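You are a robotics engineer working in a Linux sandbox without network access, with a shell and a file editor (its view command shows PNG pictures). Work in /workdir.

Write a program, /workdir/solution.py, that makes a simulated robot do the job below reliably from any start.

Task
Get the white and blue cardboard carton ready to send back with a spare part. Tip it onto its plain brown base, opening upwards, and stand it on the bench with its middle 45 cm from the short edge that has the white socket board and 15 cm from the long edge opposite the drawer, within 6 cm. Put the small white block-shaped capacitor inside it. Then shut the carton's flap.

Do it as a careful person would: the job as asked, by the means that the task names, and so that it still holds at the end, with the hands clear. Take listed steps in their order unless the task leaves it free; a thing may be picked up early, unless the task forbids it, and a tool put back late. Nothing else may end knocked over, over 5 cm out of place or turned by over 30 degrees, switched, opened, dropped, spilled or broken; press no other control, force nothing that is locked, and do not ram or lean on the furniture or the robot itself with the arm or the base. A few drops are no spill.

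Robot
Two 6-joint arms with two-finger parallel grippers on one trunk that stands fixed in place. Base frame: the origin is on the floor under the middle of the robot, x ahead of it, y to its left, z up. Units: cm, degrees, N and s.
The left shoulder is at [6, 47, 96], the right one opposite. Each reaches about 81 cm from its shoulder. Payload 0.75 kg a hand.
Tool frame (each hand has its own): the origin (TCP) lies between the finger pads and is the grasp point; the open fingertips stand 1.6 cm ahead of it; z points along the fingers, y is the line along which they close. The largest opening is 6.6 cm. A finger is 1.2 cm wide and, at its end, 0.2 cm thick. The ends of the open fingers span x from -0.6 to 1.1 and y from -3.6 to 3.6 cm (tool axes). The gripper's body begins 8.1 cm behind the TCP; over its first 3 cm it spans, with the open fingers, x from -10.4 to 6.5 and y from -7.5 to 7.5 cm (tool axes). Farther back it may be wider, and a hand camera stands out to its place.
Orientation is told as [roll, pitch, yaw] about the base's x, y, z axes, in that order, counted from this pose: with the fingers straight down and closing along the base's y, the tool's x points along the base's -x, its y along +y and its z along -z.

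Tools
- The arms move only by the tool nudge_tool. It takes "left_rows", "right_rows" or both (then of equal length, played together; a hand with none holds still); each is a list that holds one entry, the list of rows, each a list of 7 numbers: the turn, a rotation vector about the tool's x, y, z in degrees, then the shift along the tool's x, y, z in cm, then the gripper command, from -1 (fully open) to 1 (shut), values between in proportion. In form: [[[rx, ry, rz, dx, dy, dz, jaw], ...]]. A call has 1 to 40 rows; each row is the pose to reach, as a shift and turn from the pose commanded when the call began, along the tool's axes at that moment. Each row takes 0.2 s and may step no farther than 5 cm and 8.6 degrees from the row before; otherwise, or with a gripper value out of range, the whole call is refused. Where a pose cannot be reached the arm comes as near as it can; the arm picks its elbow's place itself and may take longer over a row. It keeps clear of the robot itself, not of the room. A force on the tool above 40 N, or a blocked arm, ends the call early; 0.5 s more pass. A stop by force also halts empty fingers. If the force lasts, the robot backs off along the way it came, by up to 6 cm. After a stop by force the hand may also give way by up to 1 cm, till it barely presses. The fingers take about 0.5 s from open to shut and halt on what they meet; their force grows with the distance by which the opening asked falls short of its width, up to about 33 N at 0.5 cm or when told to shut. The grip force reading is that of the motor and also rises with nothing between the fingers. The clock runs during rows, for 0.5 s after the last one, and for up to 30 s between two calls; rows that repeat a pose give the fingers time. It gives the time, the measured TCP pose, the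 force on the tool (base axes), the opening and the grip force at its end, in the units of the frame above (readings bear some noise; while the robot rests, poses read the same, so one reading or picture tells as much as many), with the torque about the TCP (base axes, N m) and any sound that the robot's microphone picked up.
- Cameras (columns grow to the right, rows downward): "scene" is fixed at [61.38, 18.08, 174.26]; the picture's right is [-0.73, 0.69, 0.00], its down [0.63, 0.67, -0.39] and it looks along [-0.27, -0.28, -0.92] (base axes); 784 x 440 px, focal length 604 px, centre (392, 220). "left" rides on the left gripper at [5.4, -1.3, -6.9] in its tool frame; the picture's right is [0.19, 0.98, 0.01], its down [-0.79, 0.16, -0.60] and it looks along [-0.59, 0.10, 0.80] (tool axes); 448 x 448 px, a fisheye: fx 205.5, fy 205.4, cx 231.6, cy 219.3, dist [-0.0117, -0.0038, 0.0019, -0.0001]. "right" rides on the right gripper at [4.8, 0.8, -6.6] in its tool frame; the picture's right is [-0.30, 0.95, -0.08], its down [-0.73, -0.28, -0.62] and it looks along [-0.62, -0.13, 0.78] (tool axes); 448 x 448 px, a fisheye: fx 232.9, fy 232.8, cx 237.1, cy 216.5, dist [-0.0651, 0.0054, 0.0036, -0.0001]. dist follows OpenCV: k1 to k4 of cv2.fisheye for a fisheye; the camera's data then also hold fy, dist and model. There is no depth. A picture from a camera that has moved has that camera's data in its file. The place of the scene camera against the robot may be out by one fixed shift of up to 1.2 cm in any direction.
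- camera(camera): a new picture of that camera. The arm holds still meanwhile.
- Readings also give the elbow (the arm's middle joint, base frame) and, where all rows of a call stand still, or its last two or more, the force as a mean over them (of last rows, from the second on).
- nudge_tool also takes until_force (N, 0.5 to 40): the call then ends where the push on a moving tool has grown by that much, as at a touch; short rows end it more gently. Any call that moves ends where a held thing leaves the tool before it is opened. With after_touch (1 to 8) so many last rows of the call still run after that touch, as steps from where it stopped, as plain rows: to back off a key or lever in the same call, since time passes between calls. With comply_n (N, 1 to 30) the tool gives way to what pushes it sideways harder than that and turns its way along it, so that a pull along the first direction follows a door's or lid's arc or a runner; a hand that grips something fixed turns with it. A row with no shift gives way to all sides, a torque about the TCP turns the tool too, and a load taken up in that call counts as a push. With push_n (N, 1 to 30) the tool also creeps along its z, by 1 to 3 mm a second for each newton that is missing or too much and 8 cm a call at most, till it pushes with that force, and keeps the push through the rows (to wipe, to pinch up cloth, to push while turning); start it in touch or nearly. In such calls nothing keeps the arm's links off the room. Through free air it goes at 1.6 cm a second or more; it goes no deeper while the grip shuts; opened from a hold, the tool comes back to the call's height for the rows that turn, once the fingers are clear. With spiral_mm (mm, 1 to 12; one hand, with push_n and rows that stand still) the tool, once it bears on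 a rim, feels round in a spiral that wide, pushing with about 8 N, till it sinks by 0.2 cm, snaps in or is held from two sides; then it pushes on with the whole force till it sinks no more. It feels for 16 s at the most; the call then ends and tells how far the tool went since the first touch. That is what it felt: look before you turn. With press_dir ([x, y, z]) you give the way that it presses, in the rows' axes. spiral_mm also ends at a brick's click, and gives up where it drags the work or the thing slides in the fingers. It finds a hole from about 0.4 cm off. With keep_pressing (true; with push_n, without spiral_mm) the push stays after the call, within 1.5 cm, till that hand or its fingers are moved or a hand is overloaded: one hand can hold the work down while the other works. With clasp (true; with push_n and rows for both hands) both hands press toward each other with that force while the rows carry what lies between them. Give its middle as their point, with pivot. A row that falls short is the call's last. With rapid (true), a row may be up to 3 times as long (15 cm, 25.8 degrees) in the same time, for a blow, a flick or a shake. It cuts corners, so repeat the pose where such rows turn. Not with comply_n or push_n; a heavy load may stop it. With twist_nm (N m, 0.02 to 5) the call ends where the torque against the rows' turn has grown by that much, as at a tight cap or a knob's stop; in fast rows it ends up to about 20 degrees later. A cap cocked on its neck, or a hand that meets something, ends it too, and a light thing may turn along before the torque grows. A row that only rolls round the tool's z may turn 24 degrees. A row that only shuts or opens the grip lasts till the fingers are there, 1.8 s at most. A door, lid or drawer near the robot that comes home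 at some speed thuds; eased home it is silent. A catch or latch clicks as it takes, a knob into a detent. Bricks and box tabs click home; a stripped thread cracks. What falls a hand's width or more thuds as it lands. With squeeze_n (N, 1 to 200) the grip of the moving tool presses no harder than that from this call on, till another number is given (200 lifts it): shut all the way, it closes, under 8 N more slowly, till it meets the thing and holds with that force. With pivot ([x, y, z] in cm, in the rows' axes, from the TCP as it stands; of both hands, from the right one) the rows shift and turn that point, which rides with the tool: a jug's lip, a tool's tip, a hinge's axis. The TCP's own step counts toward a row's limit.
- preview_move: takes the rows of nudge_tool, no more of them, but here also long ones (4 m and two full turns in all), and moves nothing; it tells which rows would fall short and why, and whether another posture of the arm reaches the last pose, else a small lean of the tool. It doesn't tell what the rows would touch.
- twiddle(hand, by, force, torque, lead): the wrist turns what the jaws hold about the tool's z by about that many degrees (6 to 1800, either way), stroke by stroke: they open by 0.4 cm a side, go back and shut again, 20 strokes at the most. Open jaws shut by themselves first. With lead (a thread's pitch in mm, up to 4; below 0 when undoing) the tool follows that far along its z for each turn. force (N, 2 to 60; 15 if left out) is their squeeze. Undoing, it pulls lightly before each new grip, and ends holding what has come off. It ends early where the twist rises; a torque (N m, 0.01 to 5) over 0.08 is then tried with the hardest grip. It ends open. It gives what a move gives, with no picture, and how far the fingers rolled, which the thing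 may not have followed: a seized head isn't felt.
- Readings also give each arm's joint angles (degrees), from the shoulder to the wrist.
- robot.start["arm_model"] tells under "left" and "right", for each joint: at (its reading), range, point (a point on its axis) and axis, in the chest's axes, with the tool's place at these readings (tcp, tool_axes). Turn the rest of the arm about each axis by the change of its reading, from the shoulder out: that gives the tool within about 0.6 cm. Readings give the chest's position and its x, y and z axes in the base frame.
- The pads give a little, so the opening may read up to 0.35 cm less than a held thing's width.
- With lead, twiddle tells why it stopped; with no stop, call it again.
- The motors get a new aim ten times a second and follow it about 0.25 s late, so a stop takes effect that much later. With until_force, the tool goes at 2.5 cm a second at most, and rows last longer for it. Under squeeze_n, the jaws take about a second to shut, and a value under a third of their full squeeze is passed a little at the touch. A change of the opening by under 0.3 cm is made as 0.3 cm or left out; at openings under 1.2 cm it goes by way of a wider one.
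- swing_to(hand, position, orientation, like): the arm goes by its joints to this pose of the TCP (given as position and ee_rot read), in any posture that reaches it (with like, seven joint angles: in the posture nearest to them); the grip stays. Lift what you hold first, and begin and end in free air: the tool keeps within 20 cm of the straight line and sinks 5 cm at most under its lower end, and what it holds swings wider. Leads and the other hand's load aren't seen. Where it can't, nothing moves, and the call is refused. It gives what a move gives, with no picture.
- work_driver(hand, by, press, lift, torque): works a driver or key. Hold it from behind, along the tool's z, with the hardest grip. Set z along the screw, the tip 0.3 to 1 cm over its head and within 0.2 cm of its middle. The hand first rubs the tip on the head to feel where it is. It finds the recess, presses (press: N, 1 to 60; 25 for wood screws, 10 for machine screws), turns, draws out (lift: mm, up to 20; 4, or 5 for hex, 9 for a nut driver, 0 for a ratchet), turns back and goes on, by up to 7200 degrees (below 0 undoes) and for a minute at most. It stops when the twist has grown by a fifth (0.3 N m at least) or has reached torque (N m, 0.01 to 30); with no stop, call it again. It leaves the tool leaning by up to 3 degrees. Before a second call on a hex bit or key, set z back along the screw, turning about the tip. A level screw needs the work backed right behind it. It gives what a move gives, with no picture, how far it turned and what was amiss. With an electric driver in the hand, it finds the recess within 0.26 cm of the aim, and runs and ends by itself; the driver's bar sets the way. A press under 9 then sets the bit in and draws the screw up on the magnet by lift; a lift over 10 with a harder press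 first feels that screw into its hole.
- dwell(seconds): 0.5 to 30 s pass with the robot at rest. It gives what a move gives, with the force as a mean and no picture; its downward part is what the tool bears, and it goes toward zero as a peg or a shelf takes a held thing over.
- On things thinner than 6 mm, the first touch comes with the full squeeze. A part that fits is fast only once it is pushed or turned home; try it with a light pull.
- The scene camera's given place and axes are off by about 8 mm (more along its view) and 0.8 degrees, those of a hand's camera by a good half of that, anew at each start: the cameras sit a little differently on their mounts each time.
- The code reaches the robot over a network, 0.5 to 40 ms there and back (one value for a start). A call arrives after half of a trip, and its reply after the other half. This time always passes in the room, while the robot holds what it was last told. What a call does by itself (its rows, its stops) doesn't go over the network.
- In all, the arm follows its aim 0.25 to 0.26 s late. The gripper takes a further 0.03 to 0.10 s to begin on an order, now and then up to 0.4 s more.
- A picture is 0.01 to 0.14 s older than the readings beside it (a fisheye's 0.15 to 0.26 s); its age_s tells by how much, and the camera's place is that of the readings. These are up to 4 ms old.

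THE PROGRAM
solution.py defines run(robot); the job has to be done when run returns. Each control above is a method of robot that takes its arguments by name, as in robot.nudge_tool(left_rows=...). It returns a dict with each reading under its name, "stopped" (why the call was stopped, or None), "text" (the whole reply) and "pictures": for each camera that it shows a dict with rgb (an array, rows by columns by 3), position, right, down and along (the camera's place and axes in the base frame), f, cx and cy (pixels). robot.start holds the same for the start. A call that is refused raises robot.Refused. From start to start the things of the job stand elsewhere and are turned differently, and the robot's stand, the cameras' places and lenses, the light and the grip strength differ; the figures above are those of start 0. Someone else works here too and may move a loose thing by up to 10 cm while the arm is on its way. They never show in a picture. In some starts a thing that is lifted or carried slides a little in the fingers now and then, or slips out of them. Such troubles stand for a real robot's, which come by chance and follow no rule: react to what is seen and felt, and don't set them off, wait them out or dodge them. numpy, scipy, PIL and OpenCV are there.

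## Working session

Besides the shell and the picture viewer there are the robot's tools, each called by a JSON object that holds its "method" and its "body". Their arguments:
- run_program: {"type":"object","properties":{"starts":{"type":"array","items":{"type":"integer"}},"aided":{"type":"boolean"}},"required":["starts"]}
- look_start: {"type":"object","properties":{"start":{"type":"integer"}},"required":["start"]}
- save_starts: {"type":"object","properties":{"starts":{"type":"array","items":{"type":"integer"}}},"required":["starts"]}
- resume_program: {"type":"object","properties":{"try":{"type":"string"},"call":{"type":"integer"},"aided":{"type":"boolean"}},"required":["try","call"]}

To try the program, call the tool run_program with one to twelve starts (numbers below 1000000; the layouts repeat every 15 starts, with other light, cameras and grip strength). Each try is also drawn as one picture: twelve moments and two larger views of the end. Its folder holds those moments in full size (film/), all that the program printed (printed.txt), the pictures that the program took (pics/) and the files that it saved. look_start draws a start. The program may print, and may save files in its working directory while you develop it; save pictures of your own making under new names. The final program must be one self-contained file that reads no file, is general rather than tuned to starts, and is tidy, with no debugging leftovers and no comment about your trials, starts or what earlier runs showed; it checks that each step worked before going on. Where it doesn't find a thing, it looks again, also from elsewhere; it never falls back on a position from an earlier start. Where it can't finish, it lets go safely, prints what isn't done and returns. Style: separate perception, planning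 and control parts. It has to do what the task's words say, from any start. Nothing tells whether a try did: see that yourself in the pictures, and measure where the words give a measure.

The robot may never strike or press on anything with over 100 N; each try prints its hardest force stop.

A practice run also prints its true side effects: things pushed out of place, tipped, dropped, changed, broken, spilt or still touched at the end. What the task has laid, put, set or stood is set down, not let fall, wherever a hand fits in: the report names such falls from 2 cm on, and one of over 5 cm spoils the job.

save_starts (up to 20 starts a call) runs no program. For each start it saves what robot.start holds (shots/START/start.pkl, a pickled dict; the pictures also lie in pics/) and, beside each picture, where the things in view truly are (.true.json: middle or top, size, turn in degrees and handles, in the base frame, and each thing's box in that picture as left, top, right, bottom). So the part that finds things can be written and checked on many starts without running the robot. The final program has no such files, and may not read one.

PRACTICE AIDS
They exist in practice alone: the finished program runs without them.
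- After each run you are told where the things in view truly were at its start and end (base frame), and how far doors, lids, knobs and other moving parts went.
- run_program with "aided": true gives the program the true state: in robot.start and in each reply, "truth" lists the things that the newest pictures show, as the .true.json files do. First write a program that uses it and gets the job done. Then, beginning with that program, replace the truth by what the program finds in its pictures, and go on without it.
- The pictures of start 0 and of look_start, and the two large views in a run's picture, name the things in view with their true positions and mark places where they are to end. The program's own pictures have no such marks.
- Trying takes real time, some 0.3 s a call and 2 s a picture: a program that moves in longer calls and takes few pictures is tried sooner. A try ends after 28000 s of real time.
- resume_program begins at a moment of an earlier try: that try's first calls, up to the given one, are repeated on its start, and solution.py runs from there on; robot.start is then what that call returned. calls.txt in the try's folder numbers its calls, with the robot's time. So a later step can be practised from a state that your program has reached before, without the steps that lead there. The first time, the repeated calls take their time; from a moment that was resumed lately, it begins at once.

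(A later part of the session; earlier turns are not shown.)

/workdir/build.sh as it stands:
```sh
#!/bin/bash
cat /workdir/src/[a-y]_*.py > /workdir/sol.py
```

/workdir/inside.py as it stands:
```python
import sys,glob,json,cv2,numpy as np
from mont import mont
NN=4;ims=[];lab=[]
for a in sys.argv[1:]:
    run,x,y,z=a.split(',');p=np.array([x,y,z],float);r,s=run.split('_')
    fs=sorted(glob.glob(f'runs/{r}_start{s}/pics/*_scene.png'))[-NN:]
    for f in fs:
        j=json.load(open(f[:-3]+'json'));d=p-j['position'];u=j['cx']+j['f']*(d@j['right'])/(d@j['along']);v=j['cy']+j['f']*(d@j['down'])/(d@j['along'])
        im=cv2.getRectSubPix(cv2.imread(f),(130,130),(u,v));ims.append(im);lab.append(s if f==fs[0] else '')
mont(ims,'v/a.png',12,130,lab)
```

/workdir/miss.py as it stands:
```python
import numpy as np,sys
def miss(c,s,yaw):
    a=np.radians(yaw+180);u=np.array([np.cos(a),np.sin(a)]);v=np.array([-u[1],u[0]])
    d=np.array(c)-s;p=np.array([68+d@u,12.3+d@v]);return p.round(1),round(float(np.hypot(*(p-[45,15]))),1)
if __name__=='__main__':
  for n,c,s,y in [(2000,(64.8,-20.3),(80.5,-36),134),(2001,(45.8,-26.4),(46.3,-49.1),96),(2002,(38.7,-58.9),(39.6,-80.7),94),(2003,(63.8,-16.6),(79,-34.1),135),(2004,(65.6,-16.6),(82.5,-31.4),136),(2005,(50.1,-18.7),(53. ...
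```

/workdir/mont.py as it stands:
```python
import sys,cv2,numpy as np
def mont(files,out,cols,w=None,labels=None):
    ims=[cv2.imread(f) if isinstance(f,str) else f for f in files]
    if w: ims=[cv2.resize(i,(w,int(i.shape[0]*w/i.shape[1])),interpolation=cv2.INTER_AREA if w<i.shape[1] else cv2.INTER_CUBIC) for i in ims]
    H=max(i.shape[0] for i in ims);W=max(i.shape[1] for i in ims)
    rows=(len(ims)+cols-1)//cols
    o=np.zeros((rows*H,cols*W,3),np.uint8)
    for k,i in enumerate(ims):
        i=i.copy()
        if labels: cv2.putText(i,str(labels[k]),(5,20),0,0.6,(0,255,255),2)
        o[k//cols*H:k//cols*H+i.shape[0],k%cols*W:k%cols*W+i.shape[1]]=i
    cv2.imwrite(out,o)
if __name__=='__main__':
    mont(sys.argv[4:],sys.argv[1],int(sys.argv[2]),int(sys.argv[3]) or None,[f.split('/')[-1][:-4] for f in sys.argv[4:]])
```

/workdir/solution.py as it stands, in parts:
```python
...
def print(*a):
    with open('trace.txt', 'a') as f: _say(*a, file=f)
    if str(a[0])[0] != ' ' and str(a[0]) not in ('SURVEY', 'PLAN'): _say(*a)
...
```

{"method": "run_program", "body": {"starts": [6007,6009], "aided": true}}

```text
start 6007: the program ran to its end; ended at 69 s after 24 calls; force stops 0; side effects: none; picture: runs/068_start6007/film.png
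truly, at the start (base frame, cm): torch carton middle [38.8, -32.2, 78.5], turned 94.0 degrees; bench back strip top [39.6, -80.8, 75.1], turned 94.0 degrees; fan capacitor middle [41.3, -43.2, 76.0], turned -160.0 degrees; torch carton top [38.8, -32.2, 75.3], turned 94.0 degrees; carton flap middle [39.1, -36.3, 87.4], turned to 81.7 degrees (shut 0.0, open 150.0); plastic cup middle [36.3, -20.0, 79.6], turned 39.0 degrees; top second small parts cabinet drawer middle [32.8, 90.5, 112.5], slid to 0.0 (shut 0.0, open 12.5)
truly, at the end (base frame, cm): torch carton middle [38.8, -32.2, 78.5], turned 94.0 degrees; bench back strip top [39.6, -80.8, 75.1], turned 94.0 degrees; fan capacitor middle [41.3, -43.2, 76.0], turned -160.0 degrees; torch carton top [38.8, -32.2, 75.3], turned 94.0 degrees; carton flap middle [39.1, -36.3, 87.4], turned to 81.7 degrees (shut 0.0, open 150.0)
truly, parts that move: carton flap turns from 0 (shut) to 150 (open) degrees: 81.7 at the start, 81.7 to 81.7 on the way, 81.7 at the end; top second small parts cabinet drawer slides from 0 (shut) to 125 (open) mm: 0 at the start, 0 to 0 on the way, 0 at the end; iron mains switch turns from -12 (shut) to 12 (open) degrees: -12 at the start, -12 to -12 on the way, -12 at the end
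BEARINGS 3 [ 38.9 -31.2  78.9] tilt 0.0 flap 82.5 | true low 75.0 tilt 0.7 flap 81.7 err [ 0.7  0.  -0.3][0.1 1.  0.4]
Not done: the carton does not stand at its place; the capacitor is not in the carton; the flap is not shut.
real 72

start 6009: the program ran to its end; ended at 44 s after 17 calls; force stops 0; side effects: none; picture: runs/068_start6009/film.png
truly, at the start (base frame, cm): torch carton middle [56.2, -3.1, 81.4], turned 133.0 degrees; bench back strip top [82.5, -31.4, 76.4], turned 136.0 degrees; fan capacitor middle [42.0, -5.6, 77.2], turned -169.0 degrees; torch carton top [53.9, -0.7, 81.4], turned 133.0 degrees; carton flap middle [62.3, -9.6, 77.4], turned to 81.0 degrees (shut 0.0, open 150.0); plastic cup middle [46.8, 10.2, 80.9], turned 118.0 degrees
truly, at the end (base frame, cm): torch carton middle [56.2, -3.1, 81.4], turned 133.0 degrees; bench back strip top [82.5, -31.4, 76.4], turned 136.0 degrees; fan capacitor middle [42.0, -5.6, 77.2], turned -169.0 degrees; torch carton top [53.9, -0.7, 81.4], turned 133.0 degrees; carton flap middle [62.3, -9.6, 77.4], turned to 81.0 degrees (shut 0.0, open 150.0)
truly, parts that move: carton flap turns from 0 (shut) to 150 (open) degrees: 81 at the start, 81 to 81 on the way, 81 at the end; iron mains switch turns from -12 (shut) to 12 (open) degrees: -12 at the start, -12 to -12 on the way, -12 at the end
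BEARINGS 3 [56.1 -1.8 81.3] tilt 90.2 flap 84.8 | true low 76.4 tilt 89.7 flap 81.0 err [0.6 0.1 0.7][-0.1  1.3 -0.1]
Not done: the carton does not stand at its place; the capacitor is not in the carton; the flap is not shut.
real 41
```

```bash
cd /workdir && cp z_extra.base src/z_extra.txt && ./build.sh && cp sol.py solution.py && cp sol.py safe_069.py && awk 'length>120' solution.py | wc -l; grep -c "truth\|pickle\|_dev" solution.py; python -m pyflakes solution.py 2>&1 | head -3; md5sum solution.py
```

```text
0
0
python3.13: No module named pyflakes
87164c8ee213156411c0d77f808ce671  solution.py
```

{"method": "run_program", "body": {"starts": [7000,7001,7002,7003,7004,7005,7006,7007,7008,7009,7010,7011]}}

```text
start 7000: the program ran to its end; ended at 317 s after 182 calls; force stops 0; side effects: none; picture: runs/069_start7000/film.png
truly, at the start (base frame, cm): torch carton middle [41.9, 7.2, 79.1], turned 95.0 degrees; bench back strip top [43.6, -41.4, 75.7], turned 95.0 degrees; fan capacitor middle [31.2, -6.6, 76.6], turned -115.0 degrees; torch carton top [41.9, 7.2, 75.9], turned 95.0 degrees; carton flap middle [42.4, 1.9, 88.1], turned to 93.8 degrees (shut 0.0, open 150.0); plastic cup middle [44.4, 17.5, 80.2], turned 139.0 degrees
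truly, at the end (base frame, cm): torch carton middle [43.3, -22.4, 79.1], turned 18.0 degrees; bench back strip top [43.6, -41.4, 75.7], turned 95.0 degrees; fan capacitor middle [42.5, -22.2, 76.8], turned -164.0 degrees; torch carton top [43.3, -22.4, 75.9], turned 18.0 degrees; carton flap middle [43.7, -22.2, 82.6], turned to -0.0 degrees (shut 0.0, open 150.0)
truly, parts that move: carton flap turns from 0 (shut) to 150 (open) degrees: 93.8 at the start, -0 to 111.2 on the way, -0 at the end; iron mains switch turns from -12 (shut) to 12 (open) degrees: -12 at the start, -12 to -12 on the way, -12 at the end
The carton stands packed and shut at its place.

start 7001: the program ran to its end; ended at 254 s after 138 calls; force stops 0; side effects: none; picture: runs/069_start7001/film.png
truly, at the start (base frame, cm): torch carton middle [54.2, -1.4, 82.2], turned 46.0 degrees; bench back strip top [82.0, -29.9, 76.1], turned 138.0 degrees; fan capacitor middle [48.5, -5.9, 77.0], turned -103.0 degrees; torch carton top [52.0, 1.0, 82.1], turned 46.0 degrees; carton flap middle [59.8, -8.5, 77.7], turned to 85.9 degrees (shut 0.0, open 150.0); plastic cup middle [43.0, 7.9, 80.6], turned 145.0 degrees
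truly, at the end (base frame, cm): torch carton middle [65.8, -14.2, 79.5], turned 137.0 degrees; bench back strip top [82.0, -29.9, 76.1], turned 138.0 degrees; torch carton top [65.8, -14.2, 76.2], turned 137.0 degrees; carton flap middle [65.4, -13.9, 83.0], turned to -0.0 degrees (shut 0.0, open 150.0)
truly, parts that move: carton flap turns from 0 (shut) to 150 (open) degrees: 85.9 at the start, -0 to 111.7 on the way, -0 at the end; iron mains switch turns from -12 (shut) to 12 (open) degrees: -12 at the start, -12 to -12 on the way, -12 at the end
The carton stands packed and shut at its place.

start 7002: the program ran to its end; ended at 303 s after 169 calls; force stops 0; side effects: none; picture: runs/069_start7002/film.png
truly, at the start (base frame, cm): torch carton middle [50.4, -2.5, 81.4], turned 5.0 degrees; bench back strip top [50.4, -43.1, 75.5], turned 96.0 degrees; fan capacitor middle [40.2, -4.6, 76.3], turned -60.0 degrees; torch carton top [50.5, 0.7, 81.3], turned 5.0 degrees; carton flap middle [49.7, -11.5, 76.5], turned to 90.8 degrees (shut 0.0, open 150.0); plastic cup middle [51.9, 13.3, 80.0], turned 45.0 degrees
truly, at the end (base frame, cm): torch carton middle [46.8, -21.4, 78.9], turned 97.0 degrees; bench back strip top [50.4, -43.1, 75.5], turned 96.0 degrees; fan capacitor middle [45.4, -21.2, 76.5], turned -88.0 degrees; torch carton top [46.8, -21.4, 75.6], turned 97.0 degrees; carton flap middle [46.8, -20.9, 82.3], turned to -0.0 degrees (shut 0.0, open 150.0)
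truly, parts that move: carton flap turns from 0 (shut) to 150 (open) degrees: 90.8 at the start, -0 to 107.2 on the way, -0 at the end; iron mains switch turns from -12 (shut) to 12 (open) degrees: -12 at the start, -12 to -12 on the way, -12 at the end
Setback: the capacitor is not where it was seen.
The carton stands packed and shut at its place.

start 7003: the program ran to its end; ended at 318 s after 204 calls; force stops 0; side effects: none; picture: runs/069_start7003/film.png
truly, at the start (base frame, cm): torch carton middle [39.2, -39.7, 81.3], turned 77.0 degrees; bench back strip top [39.3, -79.0, 76.3], turned 96.0 degrees; fan capacitor middle [25.6, -46.0, 77.2], turned -101.0 degrees; torch carton top [40.0, -36.5, 81.3], turned 77.0 degrees; carton flap middle [37.1, -48.4, 76.9], turned to 84.5 degrees (shut 0.0, open 150.0); plastic cup middle [38.7, -24.7, 80.8], turned 61.0 degrees; insulating tape middle [49.9, -42.6, 77.2], turned 93.0 degrees; spirit pad tin middle [48.3, -52.0, 77.2], turned 59.0 degrees
truly, at the end (base frame, cm): torch carton middle [39.4, -59.2, 79.7], turned 52.0 degrees; bench back strip top [39.3, -79.0, 76.3], turned 96.0 degrees; carton flap middle [39.7, -58.9, 83.2], turned to -0.0 degrees (shut 0.0, open 150.0)
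truly, parts that move: carton flap turns from 0 (shut) to 150 (open) degrees: 84.5 at the start, -0 to 115.5 on the way, -0 at the end; iron mains switch turns from -12 (shut) to 12 (open) degrees: -12 at the start, -12 to -12 on the way, -12 at the end; top left small parts cabinet drawer slides from 0 (shut) to 125 (open) mm: 0 at the start, 0 to 0 on the way, 0 at the end
Setback: stopped in row 3 (right hand): the held thing left the tool; the commanded pose is now the measured one.
The carton stands packed and shut at its place.

start 7004: the program ran to its end; ended at 275 s after 154 calls; force stops 0; side effects: none; picture: runs/069_start7004/film.png
truly, at the start (base frame, cm): torch carton middle [53.2, -7.8, 81.5], turned 120.0 degrees; bench back strip top [76.8, -39.5, 76.5], turned 130.0 degrees; fan capacitor middle [35.9, -6.4, 77.4], turned -74.0 degrees; torch carton top [51.5, -5.0, 81.5], turned 120.0 degrees; carton flap middle [57.7, -15.6, 76.6], turned to 90.1 degrees (shut 0.0, open 150.0); plastic cup middle [47.9, 7.0, 81.0], turned 88.0 degrees
truly, at the end (base frame, cm): torch carton middle [62.1, -22.1, 79.9], turned 116.0 degrees; bench back strip top [76.8, -39.5, 76.5], turned 130.0 degrees; fan capacitor middle [61.4, -21.9, 77.5], turned -61.0 degrees; torch carton top [62.1, -22.1, 76.6], turned 116.0 degrees; carton flap middle [61.9, -21.7, 83.4], turned to -0.0 degrees (shut 0.0, open 150.0)
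truly, parts that move: carton flap turns from 0 (shut) to 150 (open) degrees: 90.1 at the start, -0 to 115.3 on the way, -0 at the end; iron mains switch turns from -12 (shut) to 12 (open) degrees: -12 at the start, -12 to -12 on the way, -12 at the end
The carton stands packed and shut at its place.

start 7005: the program ran to its end; ended at 227 s after 140 calls; force stops 0; side effects: none; picture: runs/069_start7005/film.png
truly, at the start (base frame, cm): torch carton middle [35.1, 78.8, 79.8], turned 141.0 degrees; bench back strip top [71.0, 46.0, 76.3], turned 141.0 degrees; fan capacitor middle [38.0, 62.8, 77.2], turned 112.0 degrees; carton flap middle [37.1, 77.2, 88.1], turned to 63.4 degrees (shut 0.0, open 150.0)
truly, at the end (base frame, cm): torch carton middle [56.0, 60.5, 79.8], turned 50.0 degrees; bench back strip top [71.0, 46.0, 76.3], turned 141.0 degrees; carton flap middle [56.3, 60.8, 83.2], turned to -0.0 degrees (shut 0.0, open 150.0)
truly, parts that move: carton flap turns from 0 (shut) to 150 (open) degrees: 63.4 at the start, -0 to 132.9 on the way, -0 at the end; iron mains switch turns from -12 (shut) to 12 (open) degrees: -12 at the start, -12 to -12 on the way, -12 at the end
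The carton stands packed and shut at its place.

start 7006: the program ran to its end; ended at 242 s after 141 calls; force stops 0; side effects: none; picture: runs/069_start7006/film.png
truly, at the start (base frame, cm): torch carton middle [50.8, 63.0, 81.4], turned 118.0 degrees; bench back strip top [77.4, 35.8, 76.4], turned 140.0 degrees; fan capacitor middle [38.9, 54.2, 77.3], turned -2.0 degrees; torch carton top [49.2, 65.9, 81.4], turned 118.0 degrees; carton flap middle [54.9, 55.1, 77.4], turned to 81.1 degrees (shut 0.0, open 150.0)
truly, at the end (base frame, cm): torch carton middle [61.6, 51.6, 79.8], turned 67.0 degrees; bench back strip top [77.4, 35.8, 76.4], turned 140.0 degrees; torch carton top [61.6, 51.6, 76.5], turned 67.0 degrees; carton flap middle [61.8, 52.0, 83.3], turned to -0.0 degrees (shut 0.0, open 150.0)
truly, parts that move: carton flap turns from 0 (shut) to 150 (open) degrees: 81.1 at the start, -0 to 111.1 on the way, -0 at the end; iron mains switch turns from -12 (shut) to 12 (open) degrees: -12 at the start, -12 to -12 on the way, -12 at the end
The carton stands packed and shut at its place.

start 7007: the program ran to its end; ended at 257 s after 147 calls; force stops 0; side effects: none; picture: runs/069_start7007/film.png
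truly, at the start (base frame, cm): torch carton middle [47.4, 4.5, 78.4], turned 135.0 degrees; bench back strip top [80.0, -31.6, 75.0], turned 135.0 degrees; fan capacitor middle [42.2, -6.9, 75.9], turned -131.0 degrees; torch carton top [47.4, 4.5, 75.2], turned 135.0 degrees; carton flap middle [49.4, 2.5, 86.9], turned to 66.9 degrees (shut 0.0, open 150.0); plastic cup middle [42.7, 15.2, 79.5], turned 164.0 degrees
truly, at the end (base frame, cm): torch carton middle [63.6, -16.9, 78.4], turned 121.0 degrees; bench back strip top [80.0, -31.6, 75.0], turned 135.0 degrees; fan capacitor middle [64.6, -16.6, 76.1], turned 143.0 degrees; carton flap middle [63.4, -16.5, 81.9], turned to -0.0 degrees (shut 0.0, open 150.0)
truly, parts that move: carton flap turns from 0 (shut) to 150 (open) degrees: 66.9 at the start, -0 to 133.2 on the way, -0 at the end; iron mains switch turns from -12 (shut) to 12 (open) degrees: -12 at the start, -12 to -12 on the way, -12 at the end
The carton stands packed and shut at its place.

start 7008: the program ran to its end; ended at 270 s after 151 calls; force stops 0; side effects: none; picture: runs/069_start7008/film.png
truly, at the start (base frame, cm): torch carton middle [54.4, -3.9, 80.6], turned 122.0 degrees; bench back strip top [81.4, -34.5, 75.0], turned 136.0 degrees; fan capacitor middle [50.1, -14.8, 75.9], turned 17.0 degrees; torch carton top [52.7, -1.2, 80.0], turned 122.0 degrees; carton flap middle [59.5, -12.1, 77.9], turned to 86.7 degrees (shut 0.0, open 150.0); plastic cup middle [48.2, 8.4, 79.6], turned 79.0 degrees
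truly, at the end (base frame, cm): torch carton middle [65.3, -19.0, 78.5], turned 137.0 degrees; bench back strip top [81.4, -34.5, 75.0], turned 136.0 degrees; fan capacitor middle [65.1, -18.9, 76.1], turned -35.0 degrees; torch carton top [65.3, -19.0, 75.2], turned 137.0 degrees; carton flap middle [65.0, -18.7, 81.9], turned to -0.0 degrees (shut 0.0, open 150.0)
truly, parts that move: carton flap turns from 0 (shut) to 150 (open) degrees: 86.7 at the start, -0 to 113.9 on the way, -0 at the end; iron mains switch turns from -12 (shut) to 12 (open) degrees: -12 at the start, -12 to -12 on the way, -12 at the end
The carton stands packed and shut at its place.

start 7009: the program ran to its end; ended at 345 s after 199 calls; force stops 0; side effects: none; picture: runs/069_start7009/film.png
truly, at the start (base frame, cm): torch carton middle [51.4, 4.8, 79.0], turned 91.0 degrees; bench back strip top [50.0, -43.8, 75.6], turned 91.0 degrees; fan capacitor middle [41.8, -1.3, 76.5], turned 108.0 degrees; torch carton top [51.4, 4.8, 75.7], turned 91.0 degrees; carton flap middle [51.5, -0.8, 87.9], turned to 96.9 degrees (shut 0.0, open 150.0)
truly, at the end (base frame, cm): torch carton middle [50.6, -23.6, 79.0], turned 121.0 degrees; bench back strip top [50.0, -43.8, 75.6], turned 91.0 degrees; carton flap middle [50.4, -23.2, 82.5], turned to -0.0 degrees (shut 0.0, open 150.0)
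truly, parts that move: carton flap turns from 0 (shut) to 150 (open) degrees: 96.9 at the start, -0 to 108.9 on the way, -0 at the end; iron mains switch turns from -12 (shut) to 12 (open) degrees: -12 at the start, -12 to -12 on the way, -12 at the end
The carton stands packed and shut at its place.

start 7010: the program ran to its end; ended at 295 s after 162 calls; force stops 0; side effects: none; picture: runs/069_start7010/film.png
truly, at the start (base frame, cm): torch carton middle [45.1, -0.2, 82.4], turned 92.0 degrees; bench back strip top [42.0, -42.5, 76.9], turned 89.0 degrees; fan capacitor middle [32.1, -3.4, 77.8], turned -76.0 degrees; torch carton top [45.0, 3.0, 81.9], turned 92.0 degrees; carton flap middle [45.4, -9.5, 80.0], turned to 76.3 degrees (shut 0.0, open 150.0); plastic cup middle [49.9, 13.7, 81.4], turned 98.0 degrees
truly, at the end (base frame, cm): torch carton middle [43.7, -21.6, 80.3], turned 149.0 degrees; bench back strip top [42.0, -42.5, 76.9], turned 89.0 degrees; fan capacitor middle [44.5, -22.9, 77.9], turned -31.0 degrees; torch carton top [43.7, -21.6, 77.0], turned 149.0 degrees; carton flap middle [43.3, -21.3, 83.8], turned to -0.0 degrees (shut 0.0, open 150.0)
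truly, parts that move: carton flap turns from 0 (shut) to 150 (open) degrees: 76.3 at the start, -0 to 115.6 on the way, -0 at the end; iron mains switch turns from -12 (shut) to 12 (open) degrees: -12 at the start, -12 to -12 on the way, -12 at the end
Setback: the carton is not where it was seen.
The carton stands packed and shut at its place.

start 7011: the program ran to its end; ended at 285 s after 150 calls; force stops 0; side effects: none; picture: runs/069_start7011/film.png
truly, at the start (base frame, cm): torch carton middle [50.7, 3.1, 81.8], turned 58.0 degrees; bench back strip top [80.6, -25.5, 75.9], turned 141.0 degrees; fan capacitor middle [47.1, -5.7, 76.8], turned 179.0 degrees; carton flap middle [57.6, -2.7, 77.1], turned to 89.4 degrees (shut 0.0, open 150.0); plastic cup middle [39.4, 14.6, 80.4], turned 172.0 degrees
truly, at the end (base frame, cm): torch carton middle [62.7, -12.3, 79.3], turned 141.0 degrees; bench back strip top [80.6, -25.5, 75.9], turned 141.0 degrees; torch carton top [62.7, -12.3, 76.1], turned 141.0 degrees; carton flap middle [62.4, -12.0, 82.8], turned to -0.0 degrees (shut 0.0, open 150.0)
truly, parts that move: carton flap turns from 0 (shut) to 150 (open) degrees: 89.4 at the start, -0 to 117 on the way, -0 at the end; iron mains switch turns from -12 (shut) to 12 (open) degrees: -12 at the start, -12 to -12 on the way, -12 at the end
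The carton stands packed and shut at its place.
```

```bash
cd /workdir && python - <<'E'
from miss import miss
print([(n, miss(c,s,y)[1]) for n,c,s,y in [(7000,(43.3,-22.4),(43.6,-41.4),95),(7001,(65.8,-14.2),(82,-29.9),138),(7002,(46.8,-21.4),(50.4,-43.1),96),(7003,(39.4,-59.2),(39.3,-79),96),(7004,(62.1,-22.1),(76.8,-39.5),130),(7005,(56,60.5),(71,46),141),(7006,(61.6,51.6),(77.4,35.8),140),(7007,(63.6,-16.9),(80,-31.6),135),(7008,(65.3,-19),(81.4,-34.5),136),(7009,(50.6,-23.6),(50,-43.8),91),(7010,(43.7,-21.6),(42,-42.5),89),(7011,(62.7,-12.3),(80.6,-25.5),141)]])
E
sed 's/\[-NN:\]/[-4:-3]/; s/,12,130,lab/,10,110,lab/' inside.py > inside1.py
python inside1.py 069_7001,65.8,-14.2,79 069_7003,39.4,-59.2,79 069_7005,56,60.5,79 069_7006,61.6,51.6,79 069_7009,50.6,-23.6,79 069_7011,62.7,-12.3,79 066_6000,38.2,-15.7,79 066_6001,39.7,-56.7,79 066_6002,64.2,-16.9,79 066_6007,41.1,-61.1,79 066_6008,37,-11.4,79 066_6011,64.6,-15.5,79 055_4000,40.2,-19.7,79 055_4003,57.4,52.5,79 055_4005,64.2,-14.3,79 055_4006,38.7,-57.8,79 055_4009,44.1,-15,79 055_4011,62.4,-12.6,79; md5sum solution.py runs/069_start7011/solution.py;  ls runs/069_start7003/pics/*.png | xargs -n1 basename | sed 's/.png//; s/_scene/s/; s/_right/r/' | tr '\n' ' '
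```

```text
[(7000, 4.3), (7001, 1.9), (7002, 4.1), (7003, 3.4), (7004, 2.8), (7005, 2.4), (7006, 1.1), (7007, 4.0), (7008, 2.8), (7009, 3.3), (7010, 2.5), (7011, 3.8)]
87164c8ee213156411c0d77f808ce671  solution.py
87164c8ee213156411c0d77f808ce671  runs/069_start7011/solution.py
000_left 000r 000s 003s 007s 008r 012s 017s 018r 021s 022r 024s 025r 028s 029r 036s 037r 040s 041r 043s 044r 054s 060s 061r 064s 065r 067s 068r 076s 080r 082r 106s 112s 113r 116s 117r 119s 120r 122s 123r 128s 129r 131s 132r 134s 135r 146s 149r 152r 174s 175r 179s 180r 193s 194r 197s 201s 202r 206s 207r 209s 210r 223s 224r 227s 
```

View /workdir/v/a.png

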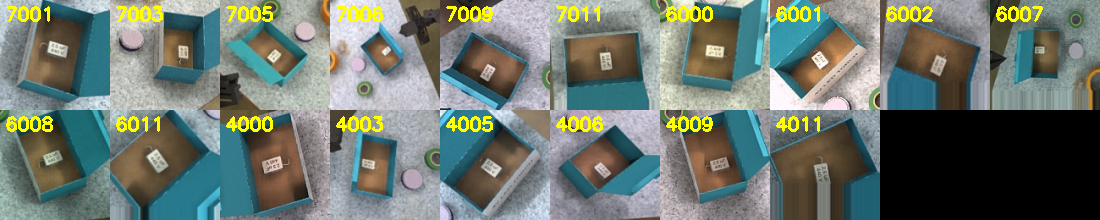

